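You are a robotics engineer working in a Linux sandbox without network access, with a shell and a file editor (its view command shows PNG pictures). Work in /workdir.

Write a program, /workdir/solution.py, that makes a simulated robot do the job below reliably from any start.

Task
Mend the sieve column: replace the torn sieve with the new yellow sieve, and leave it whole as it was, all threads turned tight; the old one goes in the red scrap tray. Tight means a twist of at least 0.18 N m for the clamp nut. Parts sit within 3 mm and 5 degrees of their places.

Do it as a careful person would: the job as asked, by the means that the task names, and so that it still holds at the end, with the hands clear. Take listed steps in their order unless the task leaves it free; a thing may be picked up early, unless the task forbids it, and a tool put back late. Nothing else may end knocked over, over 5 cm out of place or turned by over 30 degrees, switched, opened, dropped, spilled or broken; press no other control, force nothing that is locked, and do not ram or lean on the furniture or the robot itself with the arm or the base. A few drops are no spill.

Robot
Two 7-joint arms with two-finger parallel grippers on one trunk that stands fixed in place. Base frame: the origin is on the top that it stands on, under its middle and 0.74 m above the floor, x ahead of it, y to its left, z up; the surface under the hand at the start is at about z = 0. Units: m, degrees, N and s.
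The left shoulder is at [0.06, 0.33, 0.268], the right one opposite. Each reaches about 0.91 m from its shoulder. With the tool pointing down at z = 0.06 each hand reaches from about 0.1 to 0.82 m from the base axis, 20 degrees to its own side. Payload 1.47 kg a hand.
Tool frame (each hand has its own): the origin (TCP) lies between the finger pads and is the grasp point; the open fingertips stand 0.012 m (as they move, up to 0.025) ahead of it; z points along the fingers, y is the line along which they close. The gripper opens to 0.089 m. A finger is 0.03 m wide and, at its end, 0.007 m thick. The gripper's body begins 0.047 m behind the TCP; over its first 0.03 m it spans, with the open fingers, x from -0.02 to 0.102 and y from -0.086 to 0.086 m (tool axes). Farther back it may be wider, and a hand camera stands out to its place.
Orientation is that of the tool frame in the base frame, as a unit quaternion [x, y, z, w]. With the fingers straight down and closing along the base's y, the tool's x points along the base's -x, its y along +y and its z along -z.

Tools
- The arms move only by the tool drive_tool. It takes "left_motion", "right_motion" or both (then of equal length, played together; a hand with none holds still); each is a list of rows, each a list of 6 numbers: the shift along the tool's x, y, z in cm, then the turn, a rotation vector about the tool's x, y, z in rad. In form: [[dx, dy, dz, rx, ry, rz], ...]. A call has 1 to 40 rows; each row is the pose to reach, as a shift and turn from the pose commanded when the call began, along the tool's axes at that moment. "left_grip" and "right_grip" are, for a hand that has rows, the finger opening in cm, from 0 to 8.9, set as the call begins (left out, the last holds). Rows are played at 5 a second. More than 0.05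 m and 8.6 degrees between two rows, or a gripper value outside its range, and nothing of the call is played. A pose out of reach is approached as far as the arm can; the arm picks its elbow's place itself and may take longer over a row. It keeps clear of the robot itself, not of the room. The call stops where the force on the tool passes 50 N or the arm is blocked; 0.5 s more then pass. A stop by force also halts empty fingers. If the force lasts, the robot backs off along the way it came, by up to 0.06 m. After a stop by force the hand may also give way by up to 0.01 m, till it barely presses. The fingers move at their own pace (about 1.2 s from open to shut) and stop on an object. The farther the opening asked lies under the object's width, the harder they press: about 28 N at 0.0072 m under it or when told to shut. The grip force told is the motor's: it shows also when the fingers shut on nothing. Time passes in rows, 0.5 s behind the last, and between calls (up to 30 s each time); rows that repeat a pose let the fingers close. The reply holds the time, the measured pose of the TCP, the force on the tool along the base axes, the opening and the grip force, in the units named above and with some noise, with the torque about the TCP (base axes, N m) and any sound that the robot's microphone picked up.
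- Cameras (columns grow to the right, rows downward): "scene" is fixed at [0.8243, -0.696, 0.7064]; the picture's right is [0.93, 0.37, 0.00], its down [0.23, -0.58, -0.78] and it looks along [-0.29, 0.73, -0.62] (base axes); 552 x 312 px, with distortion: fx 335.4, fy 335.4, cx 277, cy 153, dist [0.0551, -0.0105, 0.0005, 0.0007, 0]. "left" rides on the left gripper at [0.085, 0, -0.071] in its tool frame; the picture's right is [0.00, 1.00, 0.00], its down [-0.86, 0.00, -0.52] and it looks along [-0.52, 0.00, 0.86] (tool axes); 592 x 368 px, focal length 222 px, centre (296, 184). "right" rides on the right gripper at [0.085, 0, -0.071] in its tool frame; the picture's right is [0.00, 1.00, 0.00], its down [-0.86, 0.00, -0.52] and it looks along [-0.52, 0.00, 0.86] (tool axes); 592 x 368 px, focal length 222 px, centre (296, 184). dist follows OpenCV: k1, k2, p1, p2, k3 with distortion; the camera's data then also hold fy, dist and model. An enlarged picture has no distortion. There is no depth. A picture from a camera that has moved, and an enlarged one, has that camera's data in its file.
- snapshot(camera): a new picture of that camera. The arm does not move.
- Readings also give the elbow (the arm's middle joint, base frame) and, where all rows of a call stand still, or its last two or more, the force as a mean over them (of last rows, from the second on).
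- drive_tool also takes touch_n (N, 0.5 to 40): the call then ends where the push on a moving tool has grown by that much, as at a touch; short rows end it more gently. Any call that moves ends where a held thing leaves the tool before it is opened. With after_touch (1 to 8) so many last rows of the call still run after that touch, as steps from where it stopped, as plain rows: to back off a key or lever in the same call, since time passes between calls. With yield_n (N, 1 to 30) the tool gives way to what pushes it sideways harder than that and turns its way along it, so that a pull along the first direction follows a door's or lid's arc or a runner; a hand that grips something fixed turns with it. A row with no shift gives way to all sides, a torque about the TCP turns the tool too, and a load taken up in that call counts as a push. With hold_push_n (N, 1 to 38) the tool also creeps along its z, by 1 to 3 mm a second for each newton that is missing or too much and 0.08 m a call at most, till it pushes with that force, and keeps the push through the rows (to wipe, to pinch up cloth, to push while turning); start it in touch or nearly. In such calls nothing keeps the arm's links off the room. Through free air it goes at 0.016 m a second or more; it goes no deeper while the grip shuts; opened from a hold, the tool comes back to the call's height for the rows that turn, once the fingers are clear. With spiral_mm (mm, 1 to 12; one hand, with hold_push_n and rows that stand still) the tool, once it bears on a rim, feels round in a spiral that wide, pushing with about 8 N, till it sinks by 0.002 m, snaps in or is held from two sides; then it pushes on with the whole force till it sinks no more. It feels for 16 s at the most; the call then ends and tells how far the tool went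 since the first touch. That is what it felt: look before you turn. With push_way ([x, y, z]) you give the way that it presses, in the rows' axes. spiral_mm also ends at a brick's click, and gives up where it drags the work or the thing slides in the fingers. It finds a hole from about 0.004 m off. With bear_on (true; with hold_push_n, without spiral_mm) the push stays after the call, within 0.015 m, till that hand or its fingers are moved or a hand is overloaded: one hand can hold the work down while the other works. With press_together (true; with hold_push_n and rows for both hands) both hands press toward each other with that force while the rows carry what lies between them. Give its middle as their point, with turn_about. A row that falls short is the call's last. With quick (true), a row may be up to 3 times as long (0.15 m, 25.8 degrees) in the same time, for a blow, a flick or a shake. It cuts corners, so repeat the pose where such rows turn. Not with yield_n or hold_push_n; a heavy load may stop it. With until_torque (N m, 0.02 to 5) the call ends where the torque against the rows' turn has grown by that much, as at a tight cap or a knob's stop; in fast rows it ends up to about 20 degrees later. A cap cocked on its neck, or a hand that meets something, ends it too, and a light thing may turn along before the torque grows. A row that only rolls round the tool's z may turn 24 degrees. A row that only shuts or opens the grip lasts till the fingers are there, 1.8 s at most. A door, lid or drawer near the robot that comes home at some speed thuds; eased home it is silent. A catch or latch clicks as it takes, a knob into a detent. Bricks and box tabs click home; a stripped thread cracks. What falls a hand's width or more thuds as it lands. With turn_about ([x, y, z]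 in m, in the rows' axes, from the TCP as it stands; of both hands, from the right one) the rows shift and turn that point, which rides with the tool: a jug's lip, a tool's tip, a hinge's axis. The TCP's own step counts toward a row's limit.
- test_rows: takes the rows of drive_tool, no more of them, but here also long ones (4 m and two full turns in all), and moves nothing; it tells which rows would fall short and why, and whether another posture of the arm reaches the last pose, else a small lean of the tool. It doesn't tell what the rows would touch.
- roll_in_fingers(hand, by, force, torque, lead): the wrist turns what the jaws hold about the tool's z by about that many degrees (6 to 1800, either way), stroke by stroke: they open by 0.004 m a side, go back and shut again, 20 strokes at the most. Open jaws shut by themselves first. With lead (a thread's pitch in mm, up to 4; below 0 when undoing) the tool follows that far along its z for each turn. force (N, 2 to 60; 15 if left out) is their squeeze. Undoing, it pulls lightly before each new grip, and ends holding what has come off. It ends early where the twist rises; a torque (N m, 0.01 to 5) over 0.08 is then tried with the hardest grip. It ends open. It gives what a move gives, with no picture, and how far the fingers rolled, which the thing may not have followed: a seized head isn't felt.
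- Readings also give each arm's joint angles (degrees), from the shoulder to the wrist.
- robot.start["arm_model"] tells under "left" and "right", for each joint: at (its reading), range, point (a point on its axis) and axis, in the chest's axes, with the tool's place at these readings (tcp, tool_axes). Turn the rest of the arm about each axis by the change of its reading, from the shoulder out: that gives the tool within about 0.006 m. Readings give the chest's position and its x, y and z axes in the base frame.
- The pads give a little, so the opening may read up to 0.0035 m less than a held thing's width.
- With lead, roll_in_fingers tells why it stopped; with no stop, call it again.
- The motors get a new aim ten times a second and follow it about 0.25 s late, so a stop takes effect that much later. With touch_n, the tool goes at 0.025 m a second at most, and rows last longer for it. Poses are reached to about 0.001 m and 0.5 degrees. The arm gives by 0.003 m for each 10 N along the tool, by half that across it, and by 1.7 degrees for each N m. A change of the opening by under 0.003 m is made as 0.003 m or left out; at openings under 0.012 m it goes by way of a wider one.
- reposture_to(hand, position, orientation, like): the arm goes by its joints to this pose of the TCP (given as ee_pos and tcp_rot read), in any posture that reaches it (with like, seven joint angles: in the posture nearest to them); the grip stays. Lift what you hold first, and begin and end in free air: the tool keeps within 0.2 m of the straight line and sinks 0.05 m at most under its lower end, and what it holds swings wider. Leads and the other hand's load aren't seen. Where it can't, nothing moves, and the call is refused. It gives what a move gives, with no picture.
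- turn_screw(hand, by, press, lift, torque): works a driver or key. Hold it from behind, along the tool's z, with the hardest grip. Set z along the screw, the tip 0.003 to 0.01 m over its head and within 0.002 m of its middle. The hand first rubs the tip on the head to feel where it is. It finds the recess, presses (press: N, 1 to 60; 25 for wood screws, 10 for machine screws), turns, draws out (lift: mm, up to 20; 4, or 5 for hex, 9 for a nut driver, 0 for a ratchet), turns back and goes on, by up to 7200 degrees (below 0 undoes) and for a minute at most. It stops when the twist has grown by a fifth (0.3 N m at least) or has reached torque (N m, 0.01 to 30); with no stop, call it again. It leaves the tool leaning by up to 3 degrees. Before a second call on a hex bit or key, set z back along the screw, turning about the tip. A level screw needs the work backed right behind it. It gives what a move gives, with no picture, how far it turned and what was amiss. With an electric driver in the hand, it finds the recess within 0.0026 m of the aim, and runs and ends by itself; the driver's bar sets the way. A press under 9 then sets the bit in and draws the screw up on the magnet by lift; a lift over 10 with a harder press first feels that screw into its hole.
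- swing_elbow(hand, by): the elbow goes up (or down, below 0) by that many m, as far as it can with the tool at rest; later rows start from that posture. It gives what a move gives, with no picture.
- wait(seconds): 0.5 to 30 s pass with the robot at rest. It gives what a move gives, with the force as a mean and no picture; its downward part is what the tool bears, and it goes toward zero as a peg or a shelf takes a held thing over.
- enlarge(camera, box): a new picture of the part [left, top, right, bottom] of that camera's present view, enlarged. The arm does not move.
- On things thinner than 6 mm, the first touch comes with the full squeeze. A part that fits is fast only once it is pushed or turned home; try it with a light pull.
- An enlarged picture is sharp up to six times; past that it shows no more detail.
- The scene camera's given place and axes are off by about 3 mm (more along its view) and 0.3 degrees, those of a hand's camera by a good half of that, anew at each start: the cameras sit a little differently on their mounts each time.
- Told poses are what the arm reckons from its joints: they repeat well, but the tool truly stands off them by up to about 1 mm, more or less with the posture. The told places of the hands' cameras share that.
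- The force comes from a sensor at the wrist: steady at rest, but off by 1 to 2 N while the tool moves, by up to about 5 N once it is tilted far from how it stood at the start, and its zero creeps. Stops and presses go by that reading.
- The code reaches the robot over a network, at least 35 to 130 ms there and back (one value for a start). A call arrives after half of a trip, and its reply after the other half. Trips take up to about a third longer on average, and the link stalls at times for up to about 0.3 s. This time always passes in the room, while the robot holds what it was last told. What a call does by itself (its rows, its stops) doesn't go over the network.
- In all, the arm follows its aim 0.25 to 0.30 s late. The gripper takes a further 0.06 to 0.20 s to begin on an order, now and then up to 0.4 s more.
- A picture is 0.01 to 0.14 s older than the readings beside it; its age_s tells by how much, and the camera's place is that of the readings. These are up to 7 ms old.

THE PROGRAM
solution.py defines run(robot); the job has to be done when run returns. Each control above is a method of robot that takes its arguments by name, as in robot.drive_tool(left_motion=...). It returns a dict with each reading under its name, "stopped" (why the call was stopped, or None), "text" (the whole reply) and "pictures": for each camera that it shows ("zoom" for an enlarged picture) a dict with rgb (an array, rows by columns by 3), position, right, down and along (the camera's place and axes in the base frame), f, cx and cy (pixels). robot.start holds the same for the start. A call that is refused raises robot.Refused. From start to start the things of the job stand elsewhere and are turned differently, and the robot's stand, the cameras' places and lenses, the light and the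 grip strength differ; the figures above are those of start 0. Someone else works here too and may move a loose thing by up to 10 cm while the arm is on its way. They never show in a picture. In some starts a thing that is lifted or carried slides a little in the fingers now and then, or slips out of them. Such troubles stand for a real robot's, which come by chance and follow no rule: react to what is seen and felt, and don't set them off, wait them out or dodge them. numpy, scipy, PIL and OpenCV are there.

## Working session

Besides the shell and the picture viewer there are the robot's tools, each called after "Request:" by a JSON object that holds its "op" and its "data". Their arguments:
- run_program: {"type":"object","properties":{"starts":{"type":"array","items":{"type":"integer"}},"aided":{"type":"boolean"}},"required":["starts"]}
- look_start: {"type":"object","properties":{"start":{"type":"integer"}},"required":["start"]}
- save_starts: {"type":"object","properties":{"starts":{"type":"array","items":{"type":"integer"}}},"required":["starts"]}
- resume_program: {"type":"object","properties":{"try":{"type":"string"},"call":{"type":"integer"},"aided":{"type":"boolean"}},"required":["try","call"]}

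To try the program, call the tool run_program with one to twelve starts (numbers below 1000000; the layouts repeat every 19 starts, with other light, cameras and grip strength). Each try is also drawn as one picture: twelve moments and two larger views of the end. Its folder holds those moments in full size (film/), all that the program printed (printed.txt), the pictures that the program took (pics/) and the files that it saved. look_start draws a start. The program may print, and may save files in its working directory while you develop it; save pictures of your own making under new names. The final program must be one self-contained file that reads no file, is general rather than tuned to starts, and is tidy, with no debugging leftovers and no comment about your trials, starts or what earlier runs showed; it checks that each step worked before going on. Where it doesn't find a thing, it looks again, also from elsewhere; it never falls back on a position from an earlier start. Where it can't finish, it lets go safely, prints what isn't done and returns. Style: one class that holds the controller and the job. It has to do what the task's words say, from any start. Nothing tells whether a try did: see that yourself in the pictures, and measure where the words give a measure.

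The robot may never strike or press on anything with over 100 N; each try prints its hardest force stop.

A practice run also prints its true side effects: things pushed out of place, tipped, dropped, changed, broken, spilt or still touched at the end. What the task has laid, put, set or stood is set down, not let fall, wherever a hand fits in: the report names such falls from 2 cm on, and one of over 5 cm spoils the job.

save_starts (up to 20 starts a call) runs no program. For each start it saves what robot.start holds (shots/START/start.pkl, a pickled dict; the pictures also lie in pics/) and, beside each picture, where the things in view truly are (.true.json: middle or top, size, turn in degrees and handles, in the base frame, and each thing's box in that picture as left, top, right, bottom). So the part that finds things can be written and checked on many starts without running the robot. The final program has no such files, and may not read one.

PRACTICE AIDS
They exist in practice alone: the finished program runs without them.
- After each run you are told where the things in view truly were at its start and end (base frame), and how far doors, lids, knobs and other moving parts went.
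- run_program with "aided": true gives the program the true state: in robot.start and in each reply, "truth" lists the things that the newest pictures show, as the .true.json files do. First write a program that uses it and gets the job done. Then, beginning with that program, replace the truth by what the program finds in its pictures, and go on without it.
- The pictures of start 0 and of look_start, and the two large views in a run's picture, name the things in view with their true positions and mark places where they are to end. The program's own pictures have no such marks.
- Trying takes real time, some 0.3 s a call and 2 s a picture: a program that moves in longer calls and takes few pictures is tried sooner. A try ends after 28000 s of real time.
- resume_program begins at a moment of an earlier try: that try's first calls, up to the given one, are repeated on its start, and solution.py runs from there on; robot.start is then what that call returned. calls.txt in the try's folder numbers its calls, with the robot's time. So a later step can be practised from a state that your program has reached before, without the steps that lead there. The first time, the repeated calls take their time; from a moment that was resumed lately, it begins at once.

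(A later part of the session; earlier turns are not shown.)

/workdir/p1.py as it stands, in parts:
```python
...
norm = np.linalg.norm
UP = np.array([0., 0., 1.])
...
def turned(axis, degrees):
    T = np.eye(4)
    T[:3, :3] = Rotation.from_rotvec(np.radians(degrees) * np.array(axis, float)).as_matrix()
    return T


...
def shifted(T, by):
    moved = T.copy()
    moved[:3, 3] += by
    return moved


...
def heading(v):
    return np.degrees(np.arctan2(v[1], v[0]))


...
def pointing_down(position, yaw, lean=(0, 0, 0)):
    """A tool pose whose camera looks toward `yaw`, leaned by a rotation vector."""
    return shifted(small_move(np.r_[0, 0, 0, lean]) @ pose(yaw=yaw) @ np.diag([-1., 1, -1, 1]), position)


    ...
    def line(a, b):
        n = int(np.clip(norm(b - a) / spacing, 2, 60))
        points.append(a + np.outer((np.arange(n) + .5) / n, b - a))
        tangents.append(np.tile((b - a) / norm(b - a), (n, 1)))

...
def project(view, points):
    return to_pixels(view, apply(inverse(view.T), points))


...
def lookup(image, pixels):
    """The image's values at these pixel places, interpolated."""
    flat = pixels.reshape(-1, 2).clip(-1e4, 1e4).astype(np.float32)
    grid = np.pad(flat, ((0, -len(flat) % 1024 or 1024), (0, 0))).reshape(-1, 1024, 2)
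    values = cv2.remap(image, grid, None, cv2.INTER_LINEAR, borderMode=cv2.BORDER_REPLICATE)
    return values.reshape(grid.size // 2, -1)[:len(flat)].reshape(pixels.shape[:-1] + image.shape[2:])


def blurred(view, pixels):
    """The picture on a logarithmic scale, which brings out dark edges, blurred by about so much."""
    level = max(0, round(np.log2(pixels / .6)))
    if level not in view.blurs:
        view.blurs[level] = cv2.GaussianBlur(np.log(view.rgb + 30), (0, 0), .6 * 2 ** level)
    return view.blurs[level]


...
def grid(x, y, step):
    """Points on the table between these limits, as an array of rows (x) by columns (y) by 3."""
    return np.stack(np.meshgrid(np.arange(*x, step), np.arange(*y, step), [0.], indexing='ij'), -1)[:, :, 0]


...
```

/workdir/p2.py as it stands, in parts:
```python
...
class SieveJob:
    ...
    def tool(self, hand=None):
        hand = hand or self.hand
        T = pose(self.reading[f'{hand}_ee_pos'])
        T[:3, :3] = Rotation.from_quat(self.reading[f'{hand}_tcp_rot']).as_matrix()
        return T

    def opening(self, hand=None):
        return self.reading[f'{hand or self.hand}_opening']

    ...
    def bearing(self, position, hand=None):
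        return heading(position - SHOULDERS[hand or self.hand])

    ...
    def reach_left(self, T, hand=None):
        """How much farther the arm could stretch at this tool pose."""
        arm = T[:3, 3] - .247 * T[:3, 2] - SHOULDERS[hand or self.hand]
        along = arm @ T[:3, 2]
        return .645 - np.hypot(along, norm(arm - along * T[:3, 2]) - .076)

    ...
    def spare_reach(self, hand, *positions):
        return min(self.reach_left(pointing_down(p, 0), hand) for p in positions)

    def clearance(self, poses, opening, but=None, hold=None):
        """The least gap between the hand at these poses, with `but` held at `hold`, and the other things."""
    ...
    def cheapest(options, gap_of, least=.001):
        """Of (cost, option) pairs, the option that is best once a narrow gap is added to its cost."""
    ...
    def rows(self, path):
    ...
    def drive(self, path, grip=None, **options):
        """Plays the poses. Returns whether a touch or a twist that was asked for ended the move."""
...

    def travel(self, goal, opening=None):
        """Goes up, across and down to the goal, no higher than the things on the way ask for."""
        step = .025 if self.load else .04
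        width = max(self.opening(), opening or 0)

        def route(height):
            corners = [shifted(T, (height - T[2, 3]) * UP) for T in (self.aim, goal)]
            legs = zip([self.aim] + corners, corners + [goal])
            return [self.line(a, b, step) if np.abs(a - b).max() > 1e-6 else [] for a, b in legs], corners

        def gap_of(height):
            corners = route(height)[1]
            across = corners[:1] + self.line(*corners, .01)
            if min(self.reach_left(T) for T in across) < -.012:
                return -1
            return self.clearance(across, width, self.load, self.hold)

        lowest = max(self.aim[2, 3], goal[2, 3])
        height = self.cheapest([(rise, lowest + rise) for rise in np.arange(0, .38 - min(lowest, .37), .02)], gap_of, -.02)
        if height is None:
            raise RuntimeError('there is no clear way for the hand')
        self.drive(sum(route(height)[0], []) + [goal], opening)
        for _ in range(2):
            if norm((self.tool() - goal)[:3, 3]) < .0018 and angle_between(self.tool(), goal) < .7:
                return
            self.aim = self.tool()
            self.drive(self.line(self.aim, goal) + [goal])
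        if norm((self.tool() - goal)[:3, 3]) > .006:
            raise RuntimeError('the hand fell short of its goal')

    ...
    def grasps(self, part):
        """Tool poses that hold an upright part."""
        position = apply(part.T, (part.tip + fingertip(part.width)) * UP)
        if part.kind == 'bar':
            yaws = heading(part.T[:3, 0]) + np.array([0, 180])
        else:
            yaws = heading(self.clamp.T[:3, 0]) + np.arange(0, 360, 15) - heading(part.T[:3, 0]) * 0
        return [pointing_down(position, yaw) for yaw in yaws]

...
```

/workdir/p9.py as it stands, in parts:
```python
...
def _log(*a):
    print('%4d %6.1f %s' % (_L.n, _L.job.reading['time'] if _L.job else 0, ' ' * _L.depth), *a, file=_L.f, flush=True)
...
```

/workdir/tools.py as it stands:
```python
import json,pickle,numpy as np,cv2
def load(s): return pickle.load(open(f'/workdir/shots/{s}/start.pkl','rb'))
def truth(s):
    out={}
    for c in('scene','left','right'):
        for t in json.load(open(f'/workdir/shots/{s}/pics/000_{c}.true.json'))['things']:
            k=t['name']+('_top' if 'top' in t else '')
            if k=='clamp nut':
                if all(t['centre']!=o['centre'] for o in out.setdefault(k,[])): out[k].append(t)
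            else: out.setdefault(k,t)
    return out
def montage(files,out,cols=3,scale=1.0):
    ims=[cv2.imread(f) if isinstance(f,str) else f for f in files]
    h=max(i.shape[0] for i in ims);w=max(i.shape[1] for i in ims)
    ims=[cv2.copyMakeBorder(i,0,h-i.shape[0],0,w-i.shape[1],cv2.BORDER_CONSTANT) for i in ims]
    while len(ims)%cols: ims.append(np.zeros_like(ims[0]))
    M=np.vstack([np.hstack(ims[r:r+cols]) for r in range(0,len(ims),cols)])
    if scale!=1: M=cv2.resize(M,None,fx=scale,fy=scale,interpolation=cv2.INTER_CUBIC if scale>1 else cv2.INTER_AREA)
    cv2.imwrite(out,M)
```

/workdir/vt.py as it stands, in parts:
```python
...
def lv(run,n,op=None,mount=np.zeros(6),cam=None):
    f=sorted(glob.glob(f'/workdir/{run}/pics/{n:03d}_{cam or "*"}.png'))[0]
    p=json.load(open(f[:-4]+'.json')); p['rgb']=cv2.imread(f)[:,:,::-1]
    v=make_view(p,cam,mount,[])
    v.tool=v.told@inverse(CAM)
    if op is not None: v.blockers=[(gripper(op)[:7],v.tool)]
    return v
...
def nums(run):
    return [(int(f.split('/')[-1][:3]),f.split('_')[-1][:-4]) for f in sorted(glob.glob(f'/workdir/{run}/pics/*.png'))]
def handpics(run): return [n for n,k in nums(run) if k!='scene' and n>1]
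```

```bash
        seat = inverse(self.clamp.T) @ shifted(goal, part.rest * UP)
        entry = part.entry - part.rest
        aside = self.clamp.T[:3, 1] * (.03 if part.kind == 'bar' else 0)
        self.carry(shifted(self.clamp.T @ seat, aside), entry + .015)
        self.measure_clamp()
        for nudge in [(0, 0, 0)] + list(circle(.0015, 0, 4)):
            goal = shifted(self.clamp.T @ seat, nudge)
            tool = goal @ inverse(self.hold)
            if self.clearance([tool, shifted(tool, .02 * UP)], self.opening(), part) < -.001:
                raise RuntimeError(f'the {part.name} sits too far askew in the fingers')
            self.glide(shifted(tool, (self.aim - tool)[2, 3] * UP))
            self.glide(shifted(tool, (entry + .003) * UP))
            if self.lower(goal, 3) < .002 or self.lower(goal, 4) < .002:
                self.release()
                return
            self.glide(shifted(tool, (entry + .008) * UP), .004)
            self.measure_hold()
        raise RuntimeError(f'the {part.name} does not go home')

    def let_go(self):
        """Leaves the hand empty and raised; what it holds is set down on a free spot."""
        for _ in range(3):
            try:
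                if self.load:
                    self.set_aside()
                elif self.aim[2, 3] < .25:
                    self.set_fingers(min(.089, max(.044, self.opening() + .012 * (self.opening() < .07))))
                    self.glide(shifted(self.aim, .05 * UP), .005, touch=10)
                return
            except RuntimeError:
                pass

    def set_aside(self):
        part = self.load
        goals = [T for spot in self.free_spots(part, part.T[:3, 3], [self.hand]) for T in self.spins(part, spot)]
        options = [(norm((T - part.T)[:3, 3]) + abs(self.winding(T @ inverse(self.hold)) - self.winding(self.aim)) / 1000, T)
                   for T in goals if self.reachable(T @ inverse(self.hold))]
        goal = self.cheapest(options, lambda T: self.clearance([T @ inverse(self.hold)], part.width + .018, part), -1)
        if goal is None:
            raise RuntimeError(f'there is no room for the {part.name}')
        self.set_down(goal)

    # ------------------------------------------------------------ the nuts

    def rise_of(self, nut):
        return nut.T[2, 3] - nut.seat[2, 3]

    def around_nut(self, nut, winding):
        """Brings the open fingers round the nut on its rod, with the wrist wound so far."""
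        position = apply(self.clamp.T @ nut.seat, (self.rise_of(nut) + nut.tip + fingertip(nut.width)) * UP)
        grasp = pointing_down(position, self.bearing(position) + winding)
        if norm((self.aim - grasp)[:3, 3]) > .005:
            self.travel(shifted(grasp, .035 * UP), .044)
            self.measure_clamp()
            position = apply(self.clamp.T @ nut.seat, (self.rise_of(nut) + nut.tip + fingertip(nut.width)) * UP)
            grasp = pointing_down(position, tool_yaw(grasp))
            self.glide(shifted(grasp, .03 * UP))
            if self.glide(grasp, .005, touch=5):
                raise RuntimeError('the fingers met something at the clamp nut')
        else:
            self.roll(self.winding(self.aim) - winding, grip=.042)
            self.measure_clamp()
            position = apply(self.clamp.T @ nut.seat, (self.rise_of(nut) + nut.tip + fingertip(nut.width)) * UP)
            self.glide(pointing_down(position, tool_yaw(grasp)))

    def spin(self, nut, turns):
        """Turns the nut stroke by stroke, down the rod or (below 0) up. Returns whether it has come home."""
        stroke = np.sign(turns) * (WINDING[1] - WINDING[0] - 4)
        for _ in range(int(np.ceil(turns * 360 / stroke))):
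            self.around_nut(nut, 180 + stroke / 2)
            home = self.roll(stroke, PITCH * stroke / 360, 0, **({'until_torque': .1} if turns > 0 else {}))
            if abs(self.opening() - nut.width) > .005:
                raise RuntimeError('the fingers did not close on the clamp nut')
            if home:
                break
            rise = np.clip(self.rise_of(nut) - PITCH * stroke / 360, 0, THREAD)
            nut.T = shifted(nut.T, (rise - self.rise_of(nut)) * UP)
        self.set_fingers(.044)
        self.glide(pointing_down(self.aim[:3, 3] + .04 * UP, tool_yaw(self.aim)))
        return home

    def unscrew(self, nut):
        self.spin(nut, -max(.8, (THREAD - self.rise_of(nut)) / PITCH + .3))
        nut.screwed = False

    def tighten(self, nut):
        """Runs the nut down its rod and tries it with the full torque."""
        nut.screwed = True
        if self.rise_of(nut) > .0012:
            self.spin(nut, min(3.2, self.rise_of(nut) / PITCH + 1))
            return False
        self.around_nut(nut, 270)
        for _ in range(4):
            self.call('roll_in_fingers', hand=self.hand, by=180, force=30, torque=TORQUE, lead=1000 * PITCH)
            self.aim = self.tool()
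            tight = 'rose to the torque' in self.reading['text']
            if tight:
                break
        self.glide(pointing_down(self.aim[:3, 3] + .04 * UP, tool_yaw(self.aim)))
        return tight and self.measure(nut) and nut.seated and self.rise_of(nut) < .0012

    # ------------------------------------------------------------ the job

    def choose_hand(self, part, goal=None):
        """The hand that reaches the part and its goal best; failing that, the part alone."""
        here = part.T[:3, 3] * (1, 1, 0) + max(part.T[2, 3] + .09, .13) * UP
        for positions in ([here] if goal is None else [here, goal + .09 * UP], [here]):
            spare = {hand: min(self.spare_reach(hand, *positions), .07) + .012 * (hand == self.hand) for hand in SHOULDERS}
            hand = max(spare, key=spare.get)
            if self.spare_reach(hand, *positions) > 0:
                break
        self.use(hand)
        if hand not in self.mounts and self.spare_reach(hand, self.clamp.T[:3, 3] + .24 * UP) > .002 \
                and (part.seated or (goal is not None and goal[2] > .05)):
            self.calibrate()
        return goal is None or self.spare_reach(hand, goal + .09 * UP) > 0

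    def move(self, part, goals, seat=False):
        grasp, goal = self.plan(part, goals)
        self.take(part, grasp)
        if seat:
            self.insert(goal)
        else:
            self.set_down(goal)

    def park(self, part, near=None, hands=None):
        near = part.T[:3, 3] if near is None else near
        spots = self.free_spots(part, near, hands or [self.hand])
        self.move(part, [(rank, T) for rank, spot in enumerate(spots) for T in self.spins(part, spot)])

    def take_off(self, part):
        """One step toward having the part off the clamp. Each such step returns whether its work is done."""
        self.choose_hand(part)
        self.locate(part)
        if not part.seated and part.T[2, 3] < .06:
            return True
        if part.seated and part.screwed:
            self.unscrew(part)
        else:
            self.park(part)
        return False

    def scrap(self, part):
        reaches = self.choose_hand(part, self.tray.T[:3, 3] + .03 * UP)
        self.locate(part)
        local = inverse(self.tray.T) @ part.T
        if np.abs(local[:2, 3]).max() < .036 and local[2, 3] < .008:
            return True
        if not reaches:
            self.park(part, self.tray.T[:3, 3], SHOULDERS)
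            return False
        self.find_tray([self.snapshot(), self.snapshot('scene')])
        self.move(part, [(0, T) for T in self.spins(part, shifted(self.tray.T, .003 * UP))])
        return False

    def put_on(self, part):
        seat = self.clamp.T @ part.seat
        reaches = self.choose_hand(part, seat[:3, 3])
        self.locate(part)
        seat = self.clamp.T @ part.seat
        if part.kind == 'sieve' and (part.seated or not part.label_known):
            self.read_label(part)
        if part.seated and (part.kind != 'sieve' or abs(heading((inverse(seat) @ part.T)[:3, 0])) < 3.5):
            return True
        if not reaches:
            self.park(part, seat[:3, 3], SHOULDERS)
        else:
            self.move(part, [(0, T) for T in ([seat] if part.kind == 'sieve' else self.spins(part, seat))], seat=True)
        return False

    def screw_on(self, nut):
        if not nut.seated:
            self.put_on(nut)
            return False
        self.choose_hand(nut)
        self.locate(nut)
        return nut.seated and self.tighten(nut)

    def persist(self, step, part):
        trouble = 'it took too many tries'
        for _ in range(16):
            try:
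                if step(part):
                    return
            except RuntimeError as setback:
                trouble = setback
                self.let_go()
        raise RuntimeError(trouble)

    def run(self):
        steps = [('take off', self.take_off, part) for part in self.nuts + [self.bar, self.red]] \
            + [('scrap', self.scrap, self.torn)] \
            + [('put on', self.put_on, part) for part in (self.new, self.red, self.bar)] \
            + [('screw on', self.screw_on, nut) for nut in self.nuts]
        try:
            self.survey()
            while steps:
                self.persist(*steps[0][1:])
                steps.pop(0)
        except RuntimeError as trouble:
            print(f'Stopped: {trouble}. Not done: ' + ', '.join(f'{verb} the {part.name}' for verb, _, part in steps))
        self.let_go()
        self.withdraw()


def run(robot):
    SieveJob(robot).run()
EOF
cat > p9.py <<'EOF'


# ---- dev wrapper (not part of the final program)
import time as _time, traceback as _tb, pickle as _pk
np.set_printoptions(precision=4, suppress=True, linewidth=200)
_L = SimpleNamespace(f=None, depth=0, n=0, job=None, truth=[], fits=0, t0=_time.time())
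def _log(*a):
    print('%4d %6.1f %s' % (_L.n, _L.job.reading['time'] if _L.job else 0, ' ' * _L.depth), *a, file=_L.f, flush=True)
def _s(x):
    if isinstance(x, np.ndarray) and x.shape == (4, 4):
        return '<%.4f %.4f %.4f y%.1f t%.1f>' % (*x[:3, 3], tool_yaw(x) if x[2, 2] < -.3 else heading(x[:3, 0]), min(tilt(x), 180 - tilt(x)) if x[2, 2] < -.999 else tilt(x))
    if isinstance(x, SimpleNamespace): return getattr(x, 'name', 'ns')
    if isinstance(x, tuple): return '(' + ','.join(map(_s, x)) + ')'
    if isinstance(x, list): return 'list%d' % len(x)
    if isinstance(x, (float, np.floating)): return '%.4g' % x
    return str(x)[:60]
def _truth(name, T):
    c = [t for t in _L.truth if t['name'] == name.replace('clamp', 'sieve clamp') * (name == 'clamp') + name * (name != 'clamp') and 'centre' in t]
    if not c: return ''
    t = min(c, key=lambda t: norm(np.array(t['centre']) - T[:3, 3]))
    h = {'clamp': .091, 'clamp nut': .0105, 'clamp bar': .005, 'sieve cover': .0115}.get(name, .015)
    return 'TRUE d=%s yaw %s tilt %s' % (np.round((apply(T, h * UP) - t['centre']) * 1e3, 1), t['yaw'], t['tilt'])
def _wrap(name):
    f = getattr(SieveJob, name)
    def g(self, *a, **k):
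        _L.job = self; quiet = name in ('measure', 'measure_clamp', 'measure_hold', 'plan', 'lower', 'travel')
        if not quiet: _log(name, self.hand, *map(_s, a))
        _L.depth += 1
        try: r = f(self, *a, **k)
        except RuntimeError as e:
            if not getattr(e, 'seen', 0): _log('!!', name, str(e)[:120]); e.seen = 1
            raise
        finally: _L.depth -= 1
        if name == 'measure': _log(name, a[0].name, r, _s(a[0].T), 'seated' * a[0].seated, _truth(a[0].name, a[0].T))
        elif name in ('measure_clamp', 'calibrate'): _log(name, _s(self.clamp.T), _truth('clamp', self.clamp.T), self.mounts[self.hand] * 1e3 if name == 'calibrate' else '')
        elif name == 'measure_hold': _log(name, self.hold[:3, 3] * 1e3, self.hold[:3, 2], _truth(self.load.name, self.load.T))
        elif name == 'lower': _log(name, _s(r), self.reading[self.hand + '_contact_force'], (self.tool() - a[0] @ inverse(self.hold))[:2, 3] * 1e3)
        elif name == 'travel': _log(name, _s(a[0]), (self.tool() - a[0])[:3, 3] * 1e3, 'q7', self.reading[self.hand + '_joint angles'][6])
        elif r is not None: _log(name, '->', _s(r))
        return r
    setattr(SieveJob, name, g)
for _n in 'survey calibrate measure measure_clamp measure_hold read_label search plan take release set_down insert lower let_go spin tighten take_off scrap put_on screw_on travel turn_up confirm'.split():
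    if hasattr(SieveJob, _n): _wrap(_n)
_fit = fit
def fit(views, shape, T, freedom, reach=.004, mount=None, pivot=None):
    r = _fit(views, shape, T, freedom, reach, mount, pivot)
    if reach > .001: _log('  fit q%.2f' % r[1], len(views), (r[0] - T)[:3, 3] * 1e3)
    return r
class _Proxy:
    def __init__(s, r): s.r = r; s.start = r.start; s.Refused = r.Refused
    def __getattr__(s, name):
        def g(**k):
            r = getattr(s.r, name)(**k); _L.n += 1
            if r.get('truth'):
                names = {t['name'] for t in r['truth']}
                _L.truth = r['truth'] + [t for t in _L.truth if t['name'] not in names]
            if name == 'test_rows': _log('TEST', r['text'][:300])
            elif name == 'roll_in_fingers': _log('ROLL', ' | '.join(l for l in r['text'].split('\n') if not l.startswith(('left_', 'right_', 'chest', 'time')))[:200])
            elif r.get('stopped') and "row's line" not in r['stopped']: _log('STOP', r['stopped'][:100])
            if 'heard' in r['text']: _log('HEARD', r['text'].split('heard')[1][:40].split('\n')[0])
            return r
        return g
def _main(job): job.run()
def run(robot):
    _L.f = open('log.txt', 'w'); job = SieveJob(_Proxy(robot))
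    try: _main(job)
    except Exception:
        _log(_tb.format_exc()); print(_tb.format_exc()[-700:])
    m = np.dstack([job.table * 255, job.ground * 120, (job.tall_distance < 0) * 255]).astype(np.uint8)[::-1, ::-1]
    cv2.imwrite('map_dev.png', m); _log('END real %.0f cpu %.0f' % (_time.time() - _L.t0, _time.process_time())); _L.f.close()
EOF
cat p1.py p2.py p9.py > solution.py && python -c "import solution" && echo ok
```

```text
ok
```

```bash
cd /workdir
cat p1.py p2.py p9.py > solution.py; wc -l solution.py
```

```text
1346 solution.py
```

Request:
{"op": "run_program", "data": {"starts": [20,19], "aided": true}}

```text
start 20: the program ran to its end; ended at 169 s after 99 calls; force stops 0; side effects: none; picture: runs/013_start20/film.png
truly, at the start (base frame, m): sieve clamp middle [0.535, 0.098, 0.091], turned 138.0 degrees; white fines pan middle [0.535, 0.098, 0.029], turned 138.0 degrees; blue sieve middle [0.535, 0.098, 0.053], turned 138.0 degrees; green sieve middle [0.535, 0.098, 0.077], turned 138.0 degrees; yellow sieve middle [0.508, 0.324, 0.021], turned 90.0 degrees; red sieve middle [0.535, 0.098, 0.125], turned 138.0 degrees; sieve cover middle [0.535, 0.098, 0.146], turned 138.0 degrees; clamp bar middle [0.535, 0.098, 0.164], turned 138.0 degrees; clamp nut middle [0.584, 0.053, 0.179], turned 138.0 degrees; clamp nut middle [0.486, 0.142, 0.179], turned 138.0 degrees; torn sieve middle [0.535, 0.098, 0.101], turned 138.0 degrees; red scrap tray top [0.493, -0.278, 0.004], turned 85.0 degrees; leaflet middle [0.21, 0.023, 0.133], turned 97.0 degrees; drying pan middle [0.26, -0.265, 0.012], turned -79.0 degrees; red scrap tray middle [0.493, -0.278, 0.015], turned 85.0 degrees; sieve board middle [0.47, 0.36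, 0.007], turned 90.0 degrees
truly, at the end (base frame, m): sieve clamp middle [0.535, 0.098, 0.091], turned 138.0 degrees; white fines pan middle [0.535, 0.098, 0.029], turned 138.0 degrees; blue sieve middle [0.535, 0.098, 0.053], turned 138.0 degrees; green sieve middle [0.535, 0.098, 0.077], turned 138.0 degrees; yellow sieve middle [0.508, 0.324, 0.021], turned 90.0 degrees; red sieve middle [0.535, 0.098, 0.125], turned 138.0 degrees; sieve cover middle [0.535, 0.098, 0.146], turned 138.0 degrees; clamp bar middle [0.535, 0.098, 0.164], turned 138.0 degrees; clamp nut middle [0.592, -0.064, 0.011], turned -32.0 degrees; clamp nut middle [0.486, 0.142, 0.179], turned 138.0 degrees; torn sieve middle [0.535, 0.098, 0.101], turned 138.0 degrees; red scrap tray top [0.493, -0.278, 0.004], turned 85.0 degrees; red scrap tray middle [0.493, -0.278, 0.015], turned 85.0 degrees; drying pan middle [0.26, -0.265, 0.012], turned -79.0 degrees; support block middle [0.119, -0.425, 0.015], turned 178.0 degrees; leaflet middle [0.21, 0.023, 0.133], turned 97.0 degrees
Stopped: there is no clear way for the hand. Not done: take off the clamp nut, take off the clamp nut, take off the clamp bar, take off the red sieve, scrap the torn sieve, put on the yellow sieve, put on the red sieve, put on the clamp bar, screw on the clamp nut, screw on the clamp nut
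n run
    try: _main(job)
         ~~~~~^^^^^
  File "solution.py", line 1339, in _main
    def _main(job): job.run()
                    ~~~~~~~^^
  File "solution.py", line 1272, in run
    self.withdraw()
    ~~~~~~~~~~~~~^^
  File "solution.py", line 685, in withdraw
    self.travel(pointing_down(REST[self.hand], self.bearing(REST[self.hand]) + winding))
    ~~~~~~~~~~~^^^^^^^^^^^^^^^^^^^^^^^^^^^^^^^^^^^^^^^^^^^^^^^^^^^^^^^^^^^^^^^^^^^^^^^^^
  File "solution.py", line 1305, in g
    try: r = f(self, *a, **k)
             ~^^^^^^^^^^^^^^^
  File "solution.py", line 671, in travel
    raise RuntimeError('there is no clear way for the hand')
RuntimeError: there is no clear way for the hand

start 19: the program ran to its end; ended at 323 s after 177 calls; force stops 0; side effects: none; picture: runs/013_start19/film.png
truly, at the start (base frame, m): sieve clamp middle [0.599, -0.101, 0.091], turned 65.0 degrees; white fines pan middle [0.599, -0.101, 0.029], turned 65.0 degrees; blue sieve middle [0.599, -0.101, 0.053], turned 65.0 degrees; green sieve middle [0.599, -0.101, 0.077], turned 65.0 degrees; yellow sieve middle [0.55, 0.29, 0.021], turned 85.0 degrees; red sieve middle [0.599, -0.101, 0.125], turned 65.0 degrees; sieve cover middle [0.599, -0.101, 0.146], turned 65.0 degrees; clamp bar middle [0.599, -0.101, 0.164], turned 65.0 degrees; clamp nut middle [0.571, -0.161, 0.179], turned 65.0 degrees; clamp nut middle [0.626, -0.041, 0.179], turned 65.0 degrees; torn sieve middle [0.599, -0.101, 0.101], turned 65.0 degrees; red scrap tray top [0.547, -0.3, 0.004], turned 95.0 degrees; leaflet middle [0.23, -0.013, 0.133], turned 95.0 degrees; drying pan middle [0.31, -0.315, 0.012], turned -79.0 degrees
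truly, at the end (base frame, m): sieve clamp middle [0.599, -0.102, 0.091], turned 66.0 degrees; white fines pan middle [0.599, -0.102, 0.029], turned 66.0 degrees; blue sieve middle [0.599, -0.102, 0.053], turned 66.0 degrees; green sieve middle [0.599, -0.102, 0.077], turned 66.0 degrees; yellow sieve middle [0.55, 0.29, 0.021], turned 85.0 degrees; red sieve middle [0.599, -0.102, 0.125], turned 66.0 degrees; sieve cover middle [0.599, -0.102, 0.146], turned 66.0 degrees; clamp bar middle [0.599, -0.102, 0.164], turned 66.0 degrees; clamp nut middle [0.461, -0.1, 0.011], turned -153.0 degrees; clamp nut middle [0.616, 0.068, 0.011], turned -146.0 degrees; torn sieve middle [0.599, -0.102, 0.101], turned 66.0 degrees; red scrap tray top [0.547, -0.3, 0.004], turned 95.0 degrees; sieve board middle [0.515, 0.329, 0.007], turned 85.0 degrees; leaflet middle [0.23, -0.013, 0.133], turned 95.0 degrees; red scrap tray middle [0.547, -0.3, 0.015], turned 95.0 degrees
Stopped: there is no clear way for the hand. Not done: take off the clamp nut, take off the clamp bar, take off the red sieve, scrap the torn sieve, put on the yellow sieve, put on the red sieve, put on the clamp bar, screw on the clamp nut, screw on the clamp nut
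n run
    try: _main(job)
         ~~~~~^^^^^
  File "solution.py", line 1339, in _main
    def _main(job): job.run()
                    ~~~~~~~^^
  File "solution.py", line 1272, in run
    self.withdraw()
    ~~~~~~~~~~~~~^^
  File "solution.py", line 685, in withdraw
    self.travel(pointing_down(REST[self.hand], self.bearing(REST[self.hand]) + winding))
    ~~~~~~~~~~~^^^^^^^^^^^^^^^^^^^^^^^^^^^^^^^^^^^^^^^^^^^^^^^^^^^^^^^^^^^^^^^^^^^^^^^^^
  File "solution.py", line 1305, in g
    try: r = f(self, *a, **k)
             ~^^^^^^^^^^^^^^^
  File "solution.py", line 671, in travel
    raise RuntimeError('there is no clear way for the hand')
RuntimeError: there is no clear way for the hand
```

```bash
cd /workdir && grep -v "fit q" runs/013_start20/log.txt | head -48 | cut -c1-190; grep "fit q" runs/013_start20/log.txt | awk '{print $4}' | tr '\n' ' '; tail -1 runs/013_start19/log.txt; python -c "
import tools; tools.montage(['runs/013_start20/map_dev.png','runs/013_start19/map_dev.png'],'v/m1.png',2,2)"
```

```text
   0    0.0  survey left
   1    1.8   travel <0.4700 -0.2400 0.3200 y-27.6 t0.0> [-0.2 -0.4  0.4] q7 -134.7
   3    6.6   travel <0.5000 -0.1600 0.3200 y-178.9 t0.0> [-0.2  0.5 -0.2] q7 20.3
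   5    9.4   travel <0.3300 -0.4200 0.3400 y141.6 t0.0> [-0.2 -0.2 -0.4] q7 38.5
   6   11.3   travel <0.4700 0.2400 0.3200 y27.6 t0.0> [-0.1  0.   0. ] q7 -130.1
   8   16.0   travel <0.5000 0.1600 0.3200 y178.9 t0.0> [0.3 0.3 0.3] q7 20.5
  10   18.8   travel <0.3300 0.4200 0.3400 y-141.6 t0.0> [-0.3  0.6  0.1] q7 45.6
  11   18.8  take_off left clamp nut
  11   18.8   calibrate left
  12   33.2    travel <0.5351 0.0978 0.2400 y-132.2 t0.0> [-0.0602  0.3895 -0.3   ] q7 71.3
  16   38.8    travel <0.5351 0.0978 0.2400 y47.8 t0.0> [-0.1602  0.3895 -0.3   ] q7 -107.1
  19   38.8   calibrate <0.5350 0.0977 0.0000 y137.5 t0.0> TRUE d=[ 0.  -0.3 -0. ] yaw 138.0 tilt 0 [ 0.439   1.2725 -0.5648  5.9449  3.1605  1.7014]
  20   41.9   travel <0.5837 0.0531 0.2300 y47.8 t0.0> [-0.4606 -0.0877 -0.2   ] q7 -105.5
  23   41.9   measure_clamp <0.5351 0.0979 0.0000 y137.8 t0.0> TRUE d=[ 0.1 -0.1 -0. ] yaw 138.0 tilt 0 
  24   41.9   measure clamp nut True <0.5837 0.0530 0.1698 y137.8 t0.0> seated TRUE d=[-0.3  0.   1.3] yaw 138.0 tilt 0
  24   41.9   spin left clamp nut -6.354
  25   44.5    travel <0.5840 0.0535 0.2328 y4.2 t0.0> [-0.3769 -0.0367 -0.2328] q7 -147.5
  28   44.5    measure_clamp <0.5351 0.0979 0.0000 y137.5 t0.0> TRUE d=[ 0.1 -0.1 -0. ] yaw 138.0 tilt 0 
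  35   57.0    measure_clamp <0.5354 0.0981 0.0000 y137.6 t0.0> TRUE d=[ 0.4  0.1 -0. ] yaw 138.0 tilt 0 
  41   67.7    measure_clamp <0.5353 0.0982 0.0000 y137.6 t0.0> TRUE d=[ 0.3  0.2 -0. ] yaw 138.0 tilt 0 
  47   78.2    measure_clamp <0.5353 0.0981 0.0000 y137.7 t0.0> TRUE d=[ 0.3  0.1 -0. ] yaw 138.0 tilt 0 
  53   88.8    measure_clamp <0.5355 0.0981 0.0000 y137.7 t0.0> TRUE d=[ 0.5  0.1 -0. ] yaw 138.0 tilt 0 
  59   99.3    measure_clamp <0.5353 0.0979 0.0000 y137.6 t0.0> TRUE d=[ 0.3 -0.1 -0. ] yaw 138.0 tilt 0 
  65  110.0    measure_clamp <0.5351 0.0980 0.0000 y137.6 t0.0> TRUE d=[ 0.1  0.  -0. ] yaw 138.0 tilt 0 
  71  120.5    measure_clamp <0.5353 0.0980 0.0000 y137.5 t0.0> TRUE d=[ 0.3 -0.  -0. ] yaw 138.0 tilt 0 
  75  129.7   spin -> False
  75  129.7  take_off -> False
  75  129.7  take_off left clamp nut
  77  129.7   measure_clamp <0.5356 0.0980 0.0000 y137.5 t0.0> TRUE d=[ 0.6 -0.  -0. ] yaw 138.0 tilt 0 
  78  129.7   measure clamp nut True <0.5839 0.0537 0.1770 y137.5 t0.0> seated TRUE d=[-0.1 -0.3  0.5] yaw -14.0 tilt 0
  78  129.7   plan -> (<0.5839 0.0537 0.2050 y-102.5 t0.0>,<0.5920 -0.0640 0.0000 y120.0 t0.0>)
  78  129.7   take left clamp nut <0.5839 0.0537 0.2050 y-102.5 t0.0>
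  79  132.7    travel <0.5839 0.0537 0.2500 y-102.5 t0.0> [-0.3849 -0.1421  0.0919] q7 94.8
  80  132.7    measure clamp nut True <0.5839 0.0535 0.1770 y137.5 t0.0> seated TRUE d=[-0.1 -0.5  0.5] yaw -14.0 tilt 0
  85  140.1    measure_hold [ 0.1194  0.0843 27.4913] [-0.0114 -0.0019 -0.9999] TRUE d=[-0.5 -0.1  1.6] yaw -14.0 tilt 0
  85  140.1   set_down left <0.5920 -0.0640 0.0000 y120.0 t0.0>
  86  143.8    travel <0.5921 -0.0638 0.0525 y-119.8 t0.7> [-0.3683  0.3165 -0.191 ] q7 83.7
  87  143.8    measure_hold [ 0.564   0.0323 27.6213] [-0.014  -0.0019 -0.9999] TRUE d=[-0.2  0.7  1.2] yaw -32.0 tilt 1
  89  147.2    lower 0.001174 [-0.4, 0.5, 0.5] [ 0.4693 -0.1365]
  89  147.2    release left
  91  150.3  take_off -> False
  91  150.3  take_off left clamp nut
  91  150.3    !! travel there is no clear way for the hand
  91  150.3  let_go left
  93  155.1  take_off left clamp nut
  93  155.1    !! travel there is no clear way for the hand
  93  155.1  let_go left
  95  159.8  take_off left clamp nut
q0.56 q0.43 q0.85 q0.84 q0.85 q0.79 q0.84 q0.84 q0.85 q0.80 q0.83 q0.81 q0.82 q0.95 q0.81 q0.83 q0.92 q0.89  177  322.8  END real 1130 cpu 20
```

View /workdir/v/m1.png

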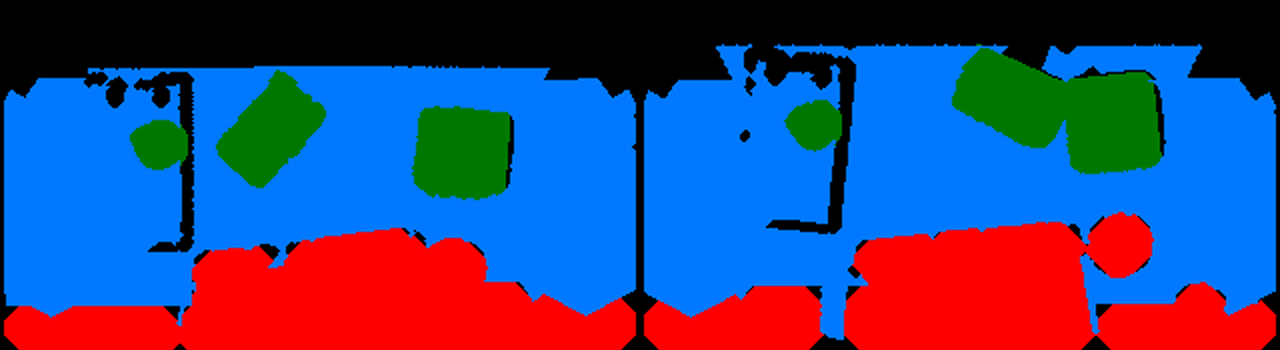

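```bash
cd /workdir && python - <<'EOF'
s=open('p2.py').read()
a=s.index('    def travel(self'); b=s.index('        for _ in range(2):\n            if norm((self.tool() - goal)')
s=s[:a]+'''    def route(self, start, goal, opening, part=None, hold=None):
        """The corners of a way up, across and down, no higher than the things on it ask for."""
        def gap_of(corners):
            across = corners[:1] + self.line(*corners, .01)
            if min(self.reach_left(T) for T in across) < -.012:
                return -1
            return self.clearance(across, opening, part, hold) - .004

        lowest = min(start[2, 3], goal[2, 3])
        corners = self.cheapest([(height - lowest, [shifted(T, max(0, height - T[2, 3]) * UP) for T in (start, goal)])
                                 for height in np.arange(lowest, max(lowest + .01, .38), .02)], gap_of, -.02)
        if corners is None:
            raise RuntimeError('there is no clear way for the hand')
        return [start] + corners + [goal]

    def along(self, corners, step):
        return [T for a, b in zip(corners, corners[1:]) if np.abs(a - b).max() > 1e-6 for T in self.line(a, b, step)]

    def travel(self, goal, opening=None):
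        corners = self.route(self.aim, goal, max(self.opening(), opening or 0), self.load, self.hold)
        self.drive(self.along(corners, .025 if self.load else .04) + [goal], opening)
'''+s[b:]
s=s.replace("min(self.spare_reach(hand, *positions), .07) + .012","min(self.spare_reach(hand, *positions), .045) + .015")
s=s.replace(" - heading(part.T[:3, 0]) * 0","")
open('p2.py','w').write(s)
EOF
cat > x1.py <<'EOF'

def _main(job):
    job.travel(pointing_down(np.array([.33,-.42,.34]),-60)) if 0 else None
    job.hand='left'; job.travel(pointing_down(np.array([.5,.3,.25]),180))
    r=job.robot.r.test_rows(**job.rows([shifted(job.aim,[0,0,-.1])])); print({k:v for k,v in r.items() if k!='pictures'})
    r=job.robot.r.test_rows(**job.rows([shifted(job.aim,[0,0,-.1]),shifted(job.aim,[.4,0,-.1])])); print({k:v for k,v in r.items() if k!='pictures'})
    for p in ([.5,.3,.03],[.5,0,.03],[.62,.1,.03]):
        for lean in (-60,-30,30,60):
            o=''
            for w in range(30,331,30):
                G=pointing_down(np.array(p),job.bearing(np.array(p))+w)@turned((0,1,0),lean)
                path=job.line(job.aim,shifted(G,.1*UP))+[G]
                t=job.robot.r.test_rows(**job.rows(path[::-1][::3][::-1]))['text']
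                _log(p,lean,w,t[:200]); o+=('.' if 'short' not in t and 'not' not in t else 'X')+('+' if job.reach_left(G)>0 else '-')+' '
            print(p,lean,o)
EOF
cat p1.py p2.py p9.py x1.py > solution.py
```

```text
(no output)
```

Request:
{"op": "run_program", "data": {"starts": [20], "aided": true}}

```text
start 20: the program ran to its end; ended at 11 s after 135 calls; force stops 0; side effects: none; picture: runs/014_start20/film.png
truly, at the start (base frame, m): sieve clamp middle [0.535, 0.098, 0.091], turned 138.0 degrees; white fines pan middle [0.535, 0.098, 0.029], turned 138.0 degrees; blue sieve middle [0.535, 0.098, 0.053], turned 138.0 degrees; green sieve middle [0.535, 0.098, 0.077], turned 138.0 degrees; yellow sieve middle [0.508, 0.324, 0.021], turned 90.0 degrees; red sieve middle [0.535, 0.098, 0.125], turned 138.0 degrees; sieve cover middle [0.535, 0.098, 0.146], turned 138.0 degrees; clamp bar middle [0.535, 0.098, 0.164], turned 138.0 degrees; clamp nut middle [0.584, 0.053, 0.179], turned 138.0 degrees; clamp nut middle [0.486, 0.142, 0.179], turned 138.0 degrees; torn sieve middle [0.535, 0.098, 0.101], turned 138.0 degrees; red scrap tray top [0.493, -0.278, 0.004], turned 85.0 degrees; leaflet middle [0.21, 0.023, 0.133], turned 97.0 degrees; drying pan middle [0.26, -0.265, 0.012], turned -79.0 degrees; red scrap tray middle [0.493, -0.278, 0.015], turned 85.0 degrees; sieve board middle [0.47, 0.36, 0.007], turned 90.0 degrees
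truly, at the end (base frame, m): sieve clamp middle [0.535, 0.098, 0.091], turned 138.0 degrees; white fines pan middle [0.535, 0.098, 0.029], turned 138.0 degrees; blue sieve middle [0.535, 0.098, 0.053], turned 138.0 degrees; green sieve middle [0.535, 0.098, 0.077], turned 138.0 degrees; yellow sieve middle [0.508, 0.324, 0.021], turned 90.0 degrees; red sieve middle [0.535, 0.098, 0.125], turned 138.0 degrees; sieve cover middle [0.535, 0.098, 0.146], turned 138.0 degrees; clamp bar middle [0.535, 0.098, 0.164], turned 138.0 degrees; clamp nut middle [0.584, 0.053, 0.179], turned 138.0 degrees; clamp nut middle [0.486, 0.142, 0.179], turned 138.0 degrees; torn sieve middle [0.535, 0.098, 0.101], turned 138.0 degrees; red scrap tray top [0.493, -0.278, 0.004], turned 85.0 degrees; sieve board middle [0.47, 0.36, 0.007], turned 90.0 degrees; leaflet middle [0.21, 0.023, 0.133], turned 97.0 degrees; drying pan middle [0.26, -0.265, 0.012], turned -79.0 degrees; red scrap tray middle [0.493, -0.278, 0.015], turned 85.0 degrees
06, 0.06, 0.03], 'yaw': 138.0, 'tilt': 0, 'foot_top_z': [0.038, 0.068]}, {'name': 'green sieve', 'centre': [0.535, 0.098, 0.077], 'size': [0.06, 0.06, 0.03], 'yaw': 138.0, 'tilt': 0, 'foot_top_z': [0.062, 0.092]}, {'name': 'yellow sieve', 'centre': [0.508, 0.324, 0.021], 'size': [0.06, 0.06, 0.03], 'yaw': 90.0, 'tilt': 0, 'foot_top_z': [0.006, 0.036]}, {'name': 'red sieve', 'centre': [0.535, 0.098, 0.125], 'size': [0.06, 0.06, 0.03], 'yaw': 138.0, 'tilt': 0, 'foot_top_z': [0.11, 0.14]}, {'name': 'sieve cover', 'centre': [0.535, 0.098, 0.146], 'size': [0.059, 0.059, 0.023], 'yaw': 138.0, 'tilt': 0, 'foot_top_z': [0.135, 0.158]}, {'name': 'clamp bar', 'centre': [0.535, 0.098, 0.164], 'size': [0.164, 0.024, 0.01], 'yaw': 138.0, 'tilt': 0, 'foot_top_z':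 [0.159, 0.169]}, {'name': 'clamp nut', 'centre': [0.584, 0.053, 0.179], 'size': [0.028, 0.027, 0.021], 'yaw': 138.0, 'tilt': 0, 'foot_top_z': [0.169, 0.19]}, {'name': 'clamp nut', 'centre': [0.486, 0.142, 0.179], 'size': [0.028, 0.027, 0.021], 'yaw': 138.0, 'tilt': 0, 'foot_top_z': [0.169, 0.19]}, {'name': 'torn sieve', 'centre': [0.535, 0.098, 0.101], 'size': [0.06, 0.06, 0.03], 'yaw': 138.0, 'tilt': 0, 'foot_top_z': [0.086, 0.116]}, {'name': 'red scrap tray', 'top': [0.493, -0.278, 0.004], 'size': [0.128, 0.128], 'yaw': 85.0}, {'name': 'sieve board', 'centre': [0.47, 0.36, 0.007], 'size': [0.19, 0.33, 0.014], 'yaw': 90.0, 'tilt': 0, 'foot_top_z': [0.0, 0.014]}, {'name': 'leaflet', 'centre': [0.21, 0.023, 0.133], 'size': [0.42, 0.193, 0.265], 'yaw': 97.0, 'tilt': 0, 'foot_top_z': [0.0, 0.265]}, {'name': 'drying pan', 'centre': [0.26, -0.265, 0.012], 'size': [0.081, 0.083, 0.023], 'yaw': -79.0, 'tilt': 0, 'foot_top_z': [0.0, 0.023]}, {'name': 'red scrap tray', 'centre': [0.493, -0.278, 0.015], 'size': [0.14, 0.14, 0.03], 'yaw': 85.0, 'tilt': 0, 'foot_top_z': [0.0, 0.03]}]}
[0.5, 0.3, 0.03] -60 .+ .+ .+ .+ .+ .+ .+ .+ .+ .+ .+ 
[0.5, 0.3, 0.03] -30 .+ .+ .+ .+ .+ .+ .+ .+ .+ .+ .+ 
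[0.5, 0.3, 0.03] 30 .+ .+ .+ .+ .+ .+ .+ .+ .+ .+ .+ 
[0.5, 0.3, 0.03] 60 .+ .+ .+ .+ .+ .+ .+ .+ .+ .+ .+ 
[0.5, 0, 0.03] -60 .+ .+ X+ .+ X- X- X- .+ .+ .+ .+ 
[0.5, 0, 0.03] -30 .+ X+ X+ .+ .+ .+ .+ .+ .+ .+ .+ 
[0.5, 0, 0.03] 30 .+ .+ .+ .+ .+ .+ .+ .+ .+ .+ .+ 
[0.5, 0, 0.03] 60 X- .+ .+ .+ .+ .+ .+ .+ X+ X+ X- 
[0.62, 0.1, 0.03] -60 .+ .+ .+ X- X- X- X- X- .+ .+ .+ 
[0.62, 0.1, 0.03] -30 .+ .+ .+ .+ .- X- .- .+ .+ .+ .+ 
[0.62, 0.1, 0.03] 30 .- .+ .+ .+ .+ .+ .+ .+ .+ .+ .- 
[0.62, 0.1, 0.03] 60 X- X- .+ .+ .+ .+ .+ .+ .+ X- X-
```

```bash
cd /workdir && sed "s/'truth'.*//" runs/014_start20/printed.txt | head -2 | cut -c1-700; grep "short" runs/014_start20/log.txt | cut -c12-260 | head -8
cat > t8.py <<'EOF'
from vt import *
ims=[]
G2=grid((.2,.75),(-.3,.6),.004)
for s,n in ((20,6),(19,6)):
    run=f'runs/013_start{s}'
    for n in [n for n,k in nums(run) if k=='left' and n>0][:2]:
        v=lv(run,n,.06); L=blurred(v,2.4); c=lookup(L[...,2]-L[...,0],project(v,G2))
        ims.append(cv2.applyColorMap(np.clip((c+.3)*600,0,255).astype(np.uint8)[::-1,::-1],cv2.COLORMAP_JET))
for s in (21,23,26,28):
        run=f'runs/011_start{s}'; v=lv(run,handpics(run)[0],.089); L=blurred(v,2.4); c=lookup(L[...,2]-L[...,0],project(v,G2))
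        ims.append(cv2.applyColorMap(np.clip((c+.3)*600,0,255).astype(np.uint8)[::-1,::-1],cv2.COLORMAP_JET))
tools.montage(ims,'v/m1.png',4,1.5)
EOF
python t8.py
```

```text
{'stopped': None, 'text': 'every row is in reach', 'every row is in reach': '', 
{'stopped': None, 'text': 'left hand would fall short: row 2 (row 2: the arm is stretched; short by 0.129 m and 0.0 degrees; no clear posture reaches the last pose from here)', 'left hand would fall short': 'row 2 (row 2: the arm is stretched; short by 0.129 m and 0.0 degrees; no clear posture reaches the last pose from here)', 
  [0.5, 0, 0.03] -60 90 left hand would fall short: row 5, 6, 7 (row 5: the arm would meet the other arm; short by 0.026 m and 11.0 degrees; another posture of the arm reaches the last pose)
  [0.5, 0, 0.03] -60 150 left hand would fall short: row 5 (row 5: the arm would meet the other arm; short by 0.1 m and 12.0 degrees; no clear posture reaches the last pose from here; it does with the tool turned by [-15.0, -
  [0.5, 0, 0.03] -60 180 left hand would fall short: row 4 (row 4: the arm is stretched; short by 0.142 m and 15.0 degrees; no clear posture reaches the last pose from here)
  [0.5, 0, 0.03] -60 210 left hand would fall short: row 4 (row 4: the arm is stretched; short by 0.103 m and 10.0 degrees; no clear posture reaches the last pose from here; it does with the tool turned by [-4.0, -30.0, 0.0] 
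  [0.5, 0, 0.03] -30 60 left hand would fall short: row 7 (row 7: the arm would meet the other arm; short by 0.115 m and 17.0 degrees; another posture of the arm reaches the last pose)
  [0.5, 0, 0.03] -30 90 left hand would fall short: row 6 (row 6: the arm would meet the other arm; short by 0.117 m and 15.0 degrees; another posture of the arm reaches the last pose)
  [0.5, 0, 0.03] 60 30 left hand would fall short: row 8, 9 (row 8: the arm is stretched; short by 0.029 m and 19.0 degrees; no clear posture reaches the last pose from here; it does with the tool turned by [-4.0, -30.0, 0.
  [0.5, 0, 0.03] 60 270 left hand would fall short: row 3, 4 (row 3: the arm would meet the other arm; short by 0.056 m and 14.0 degrees; another posture of the arm reaches the last pose)
```

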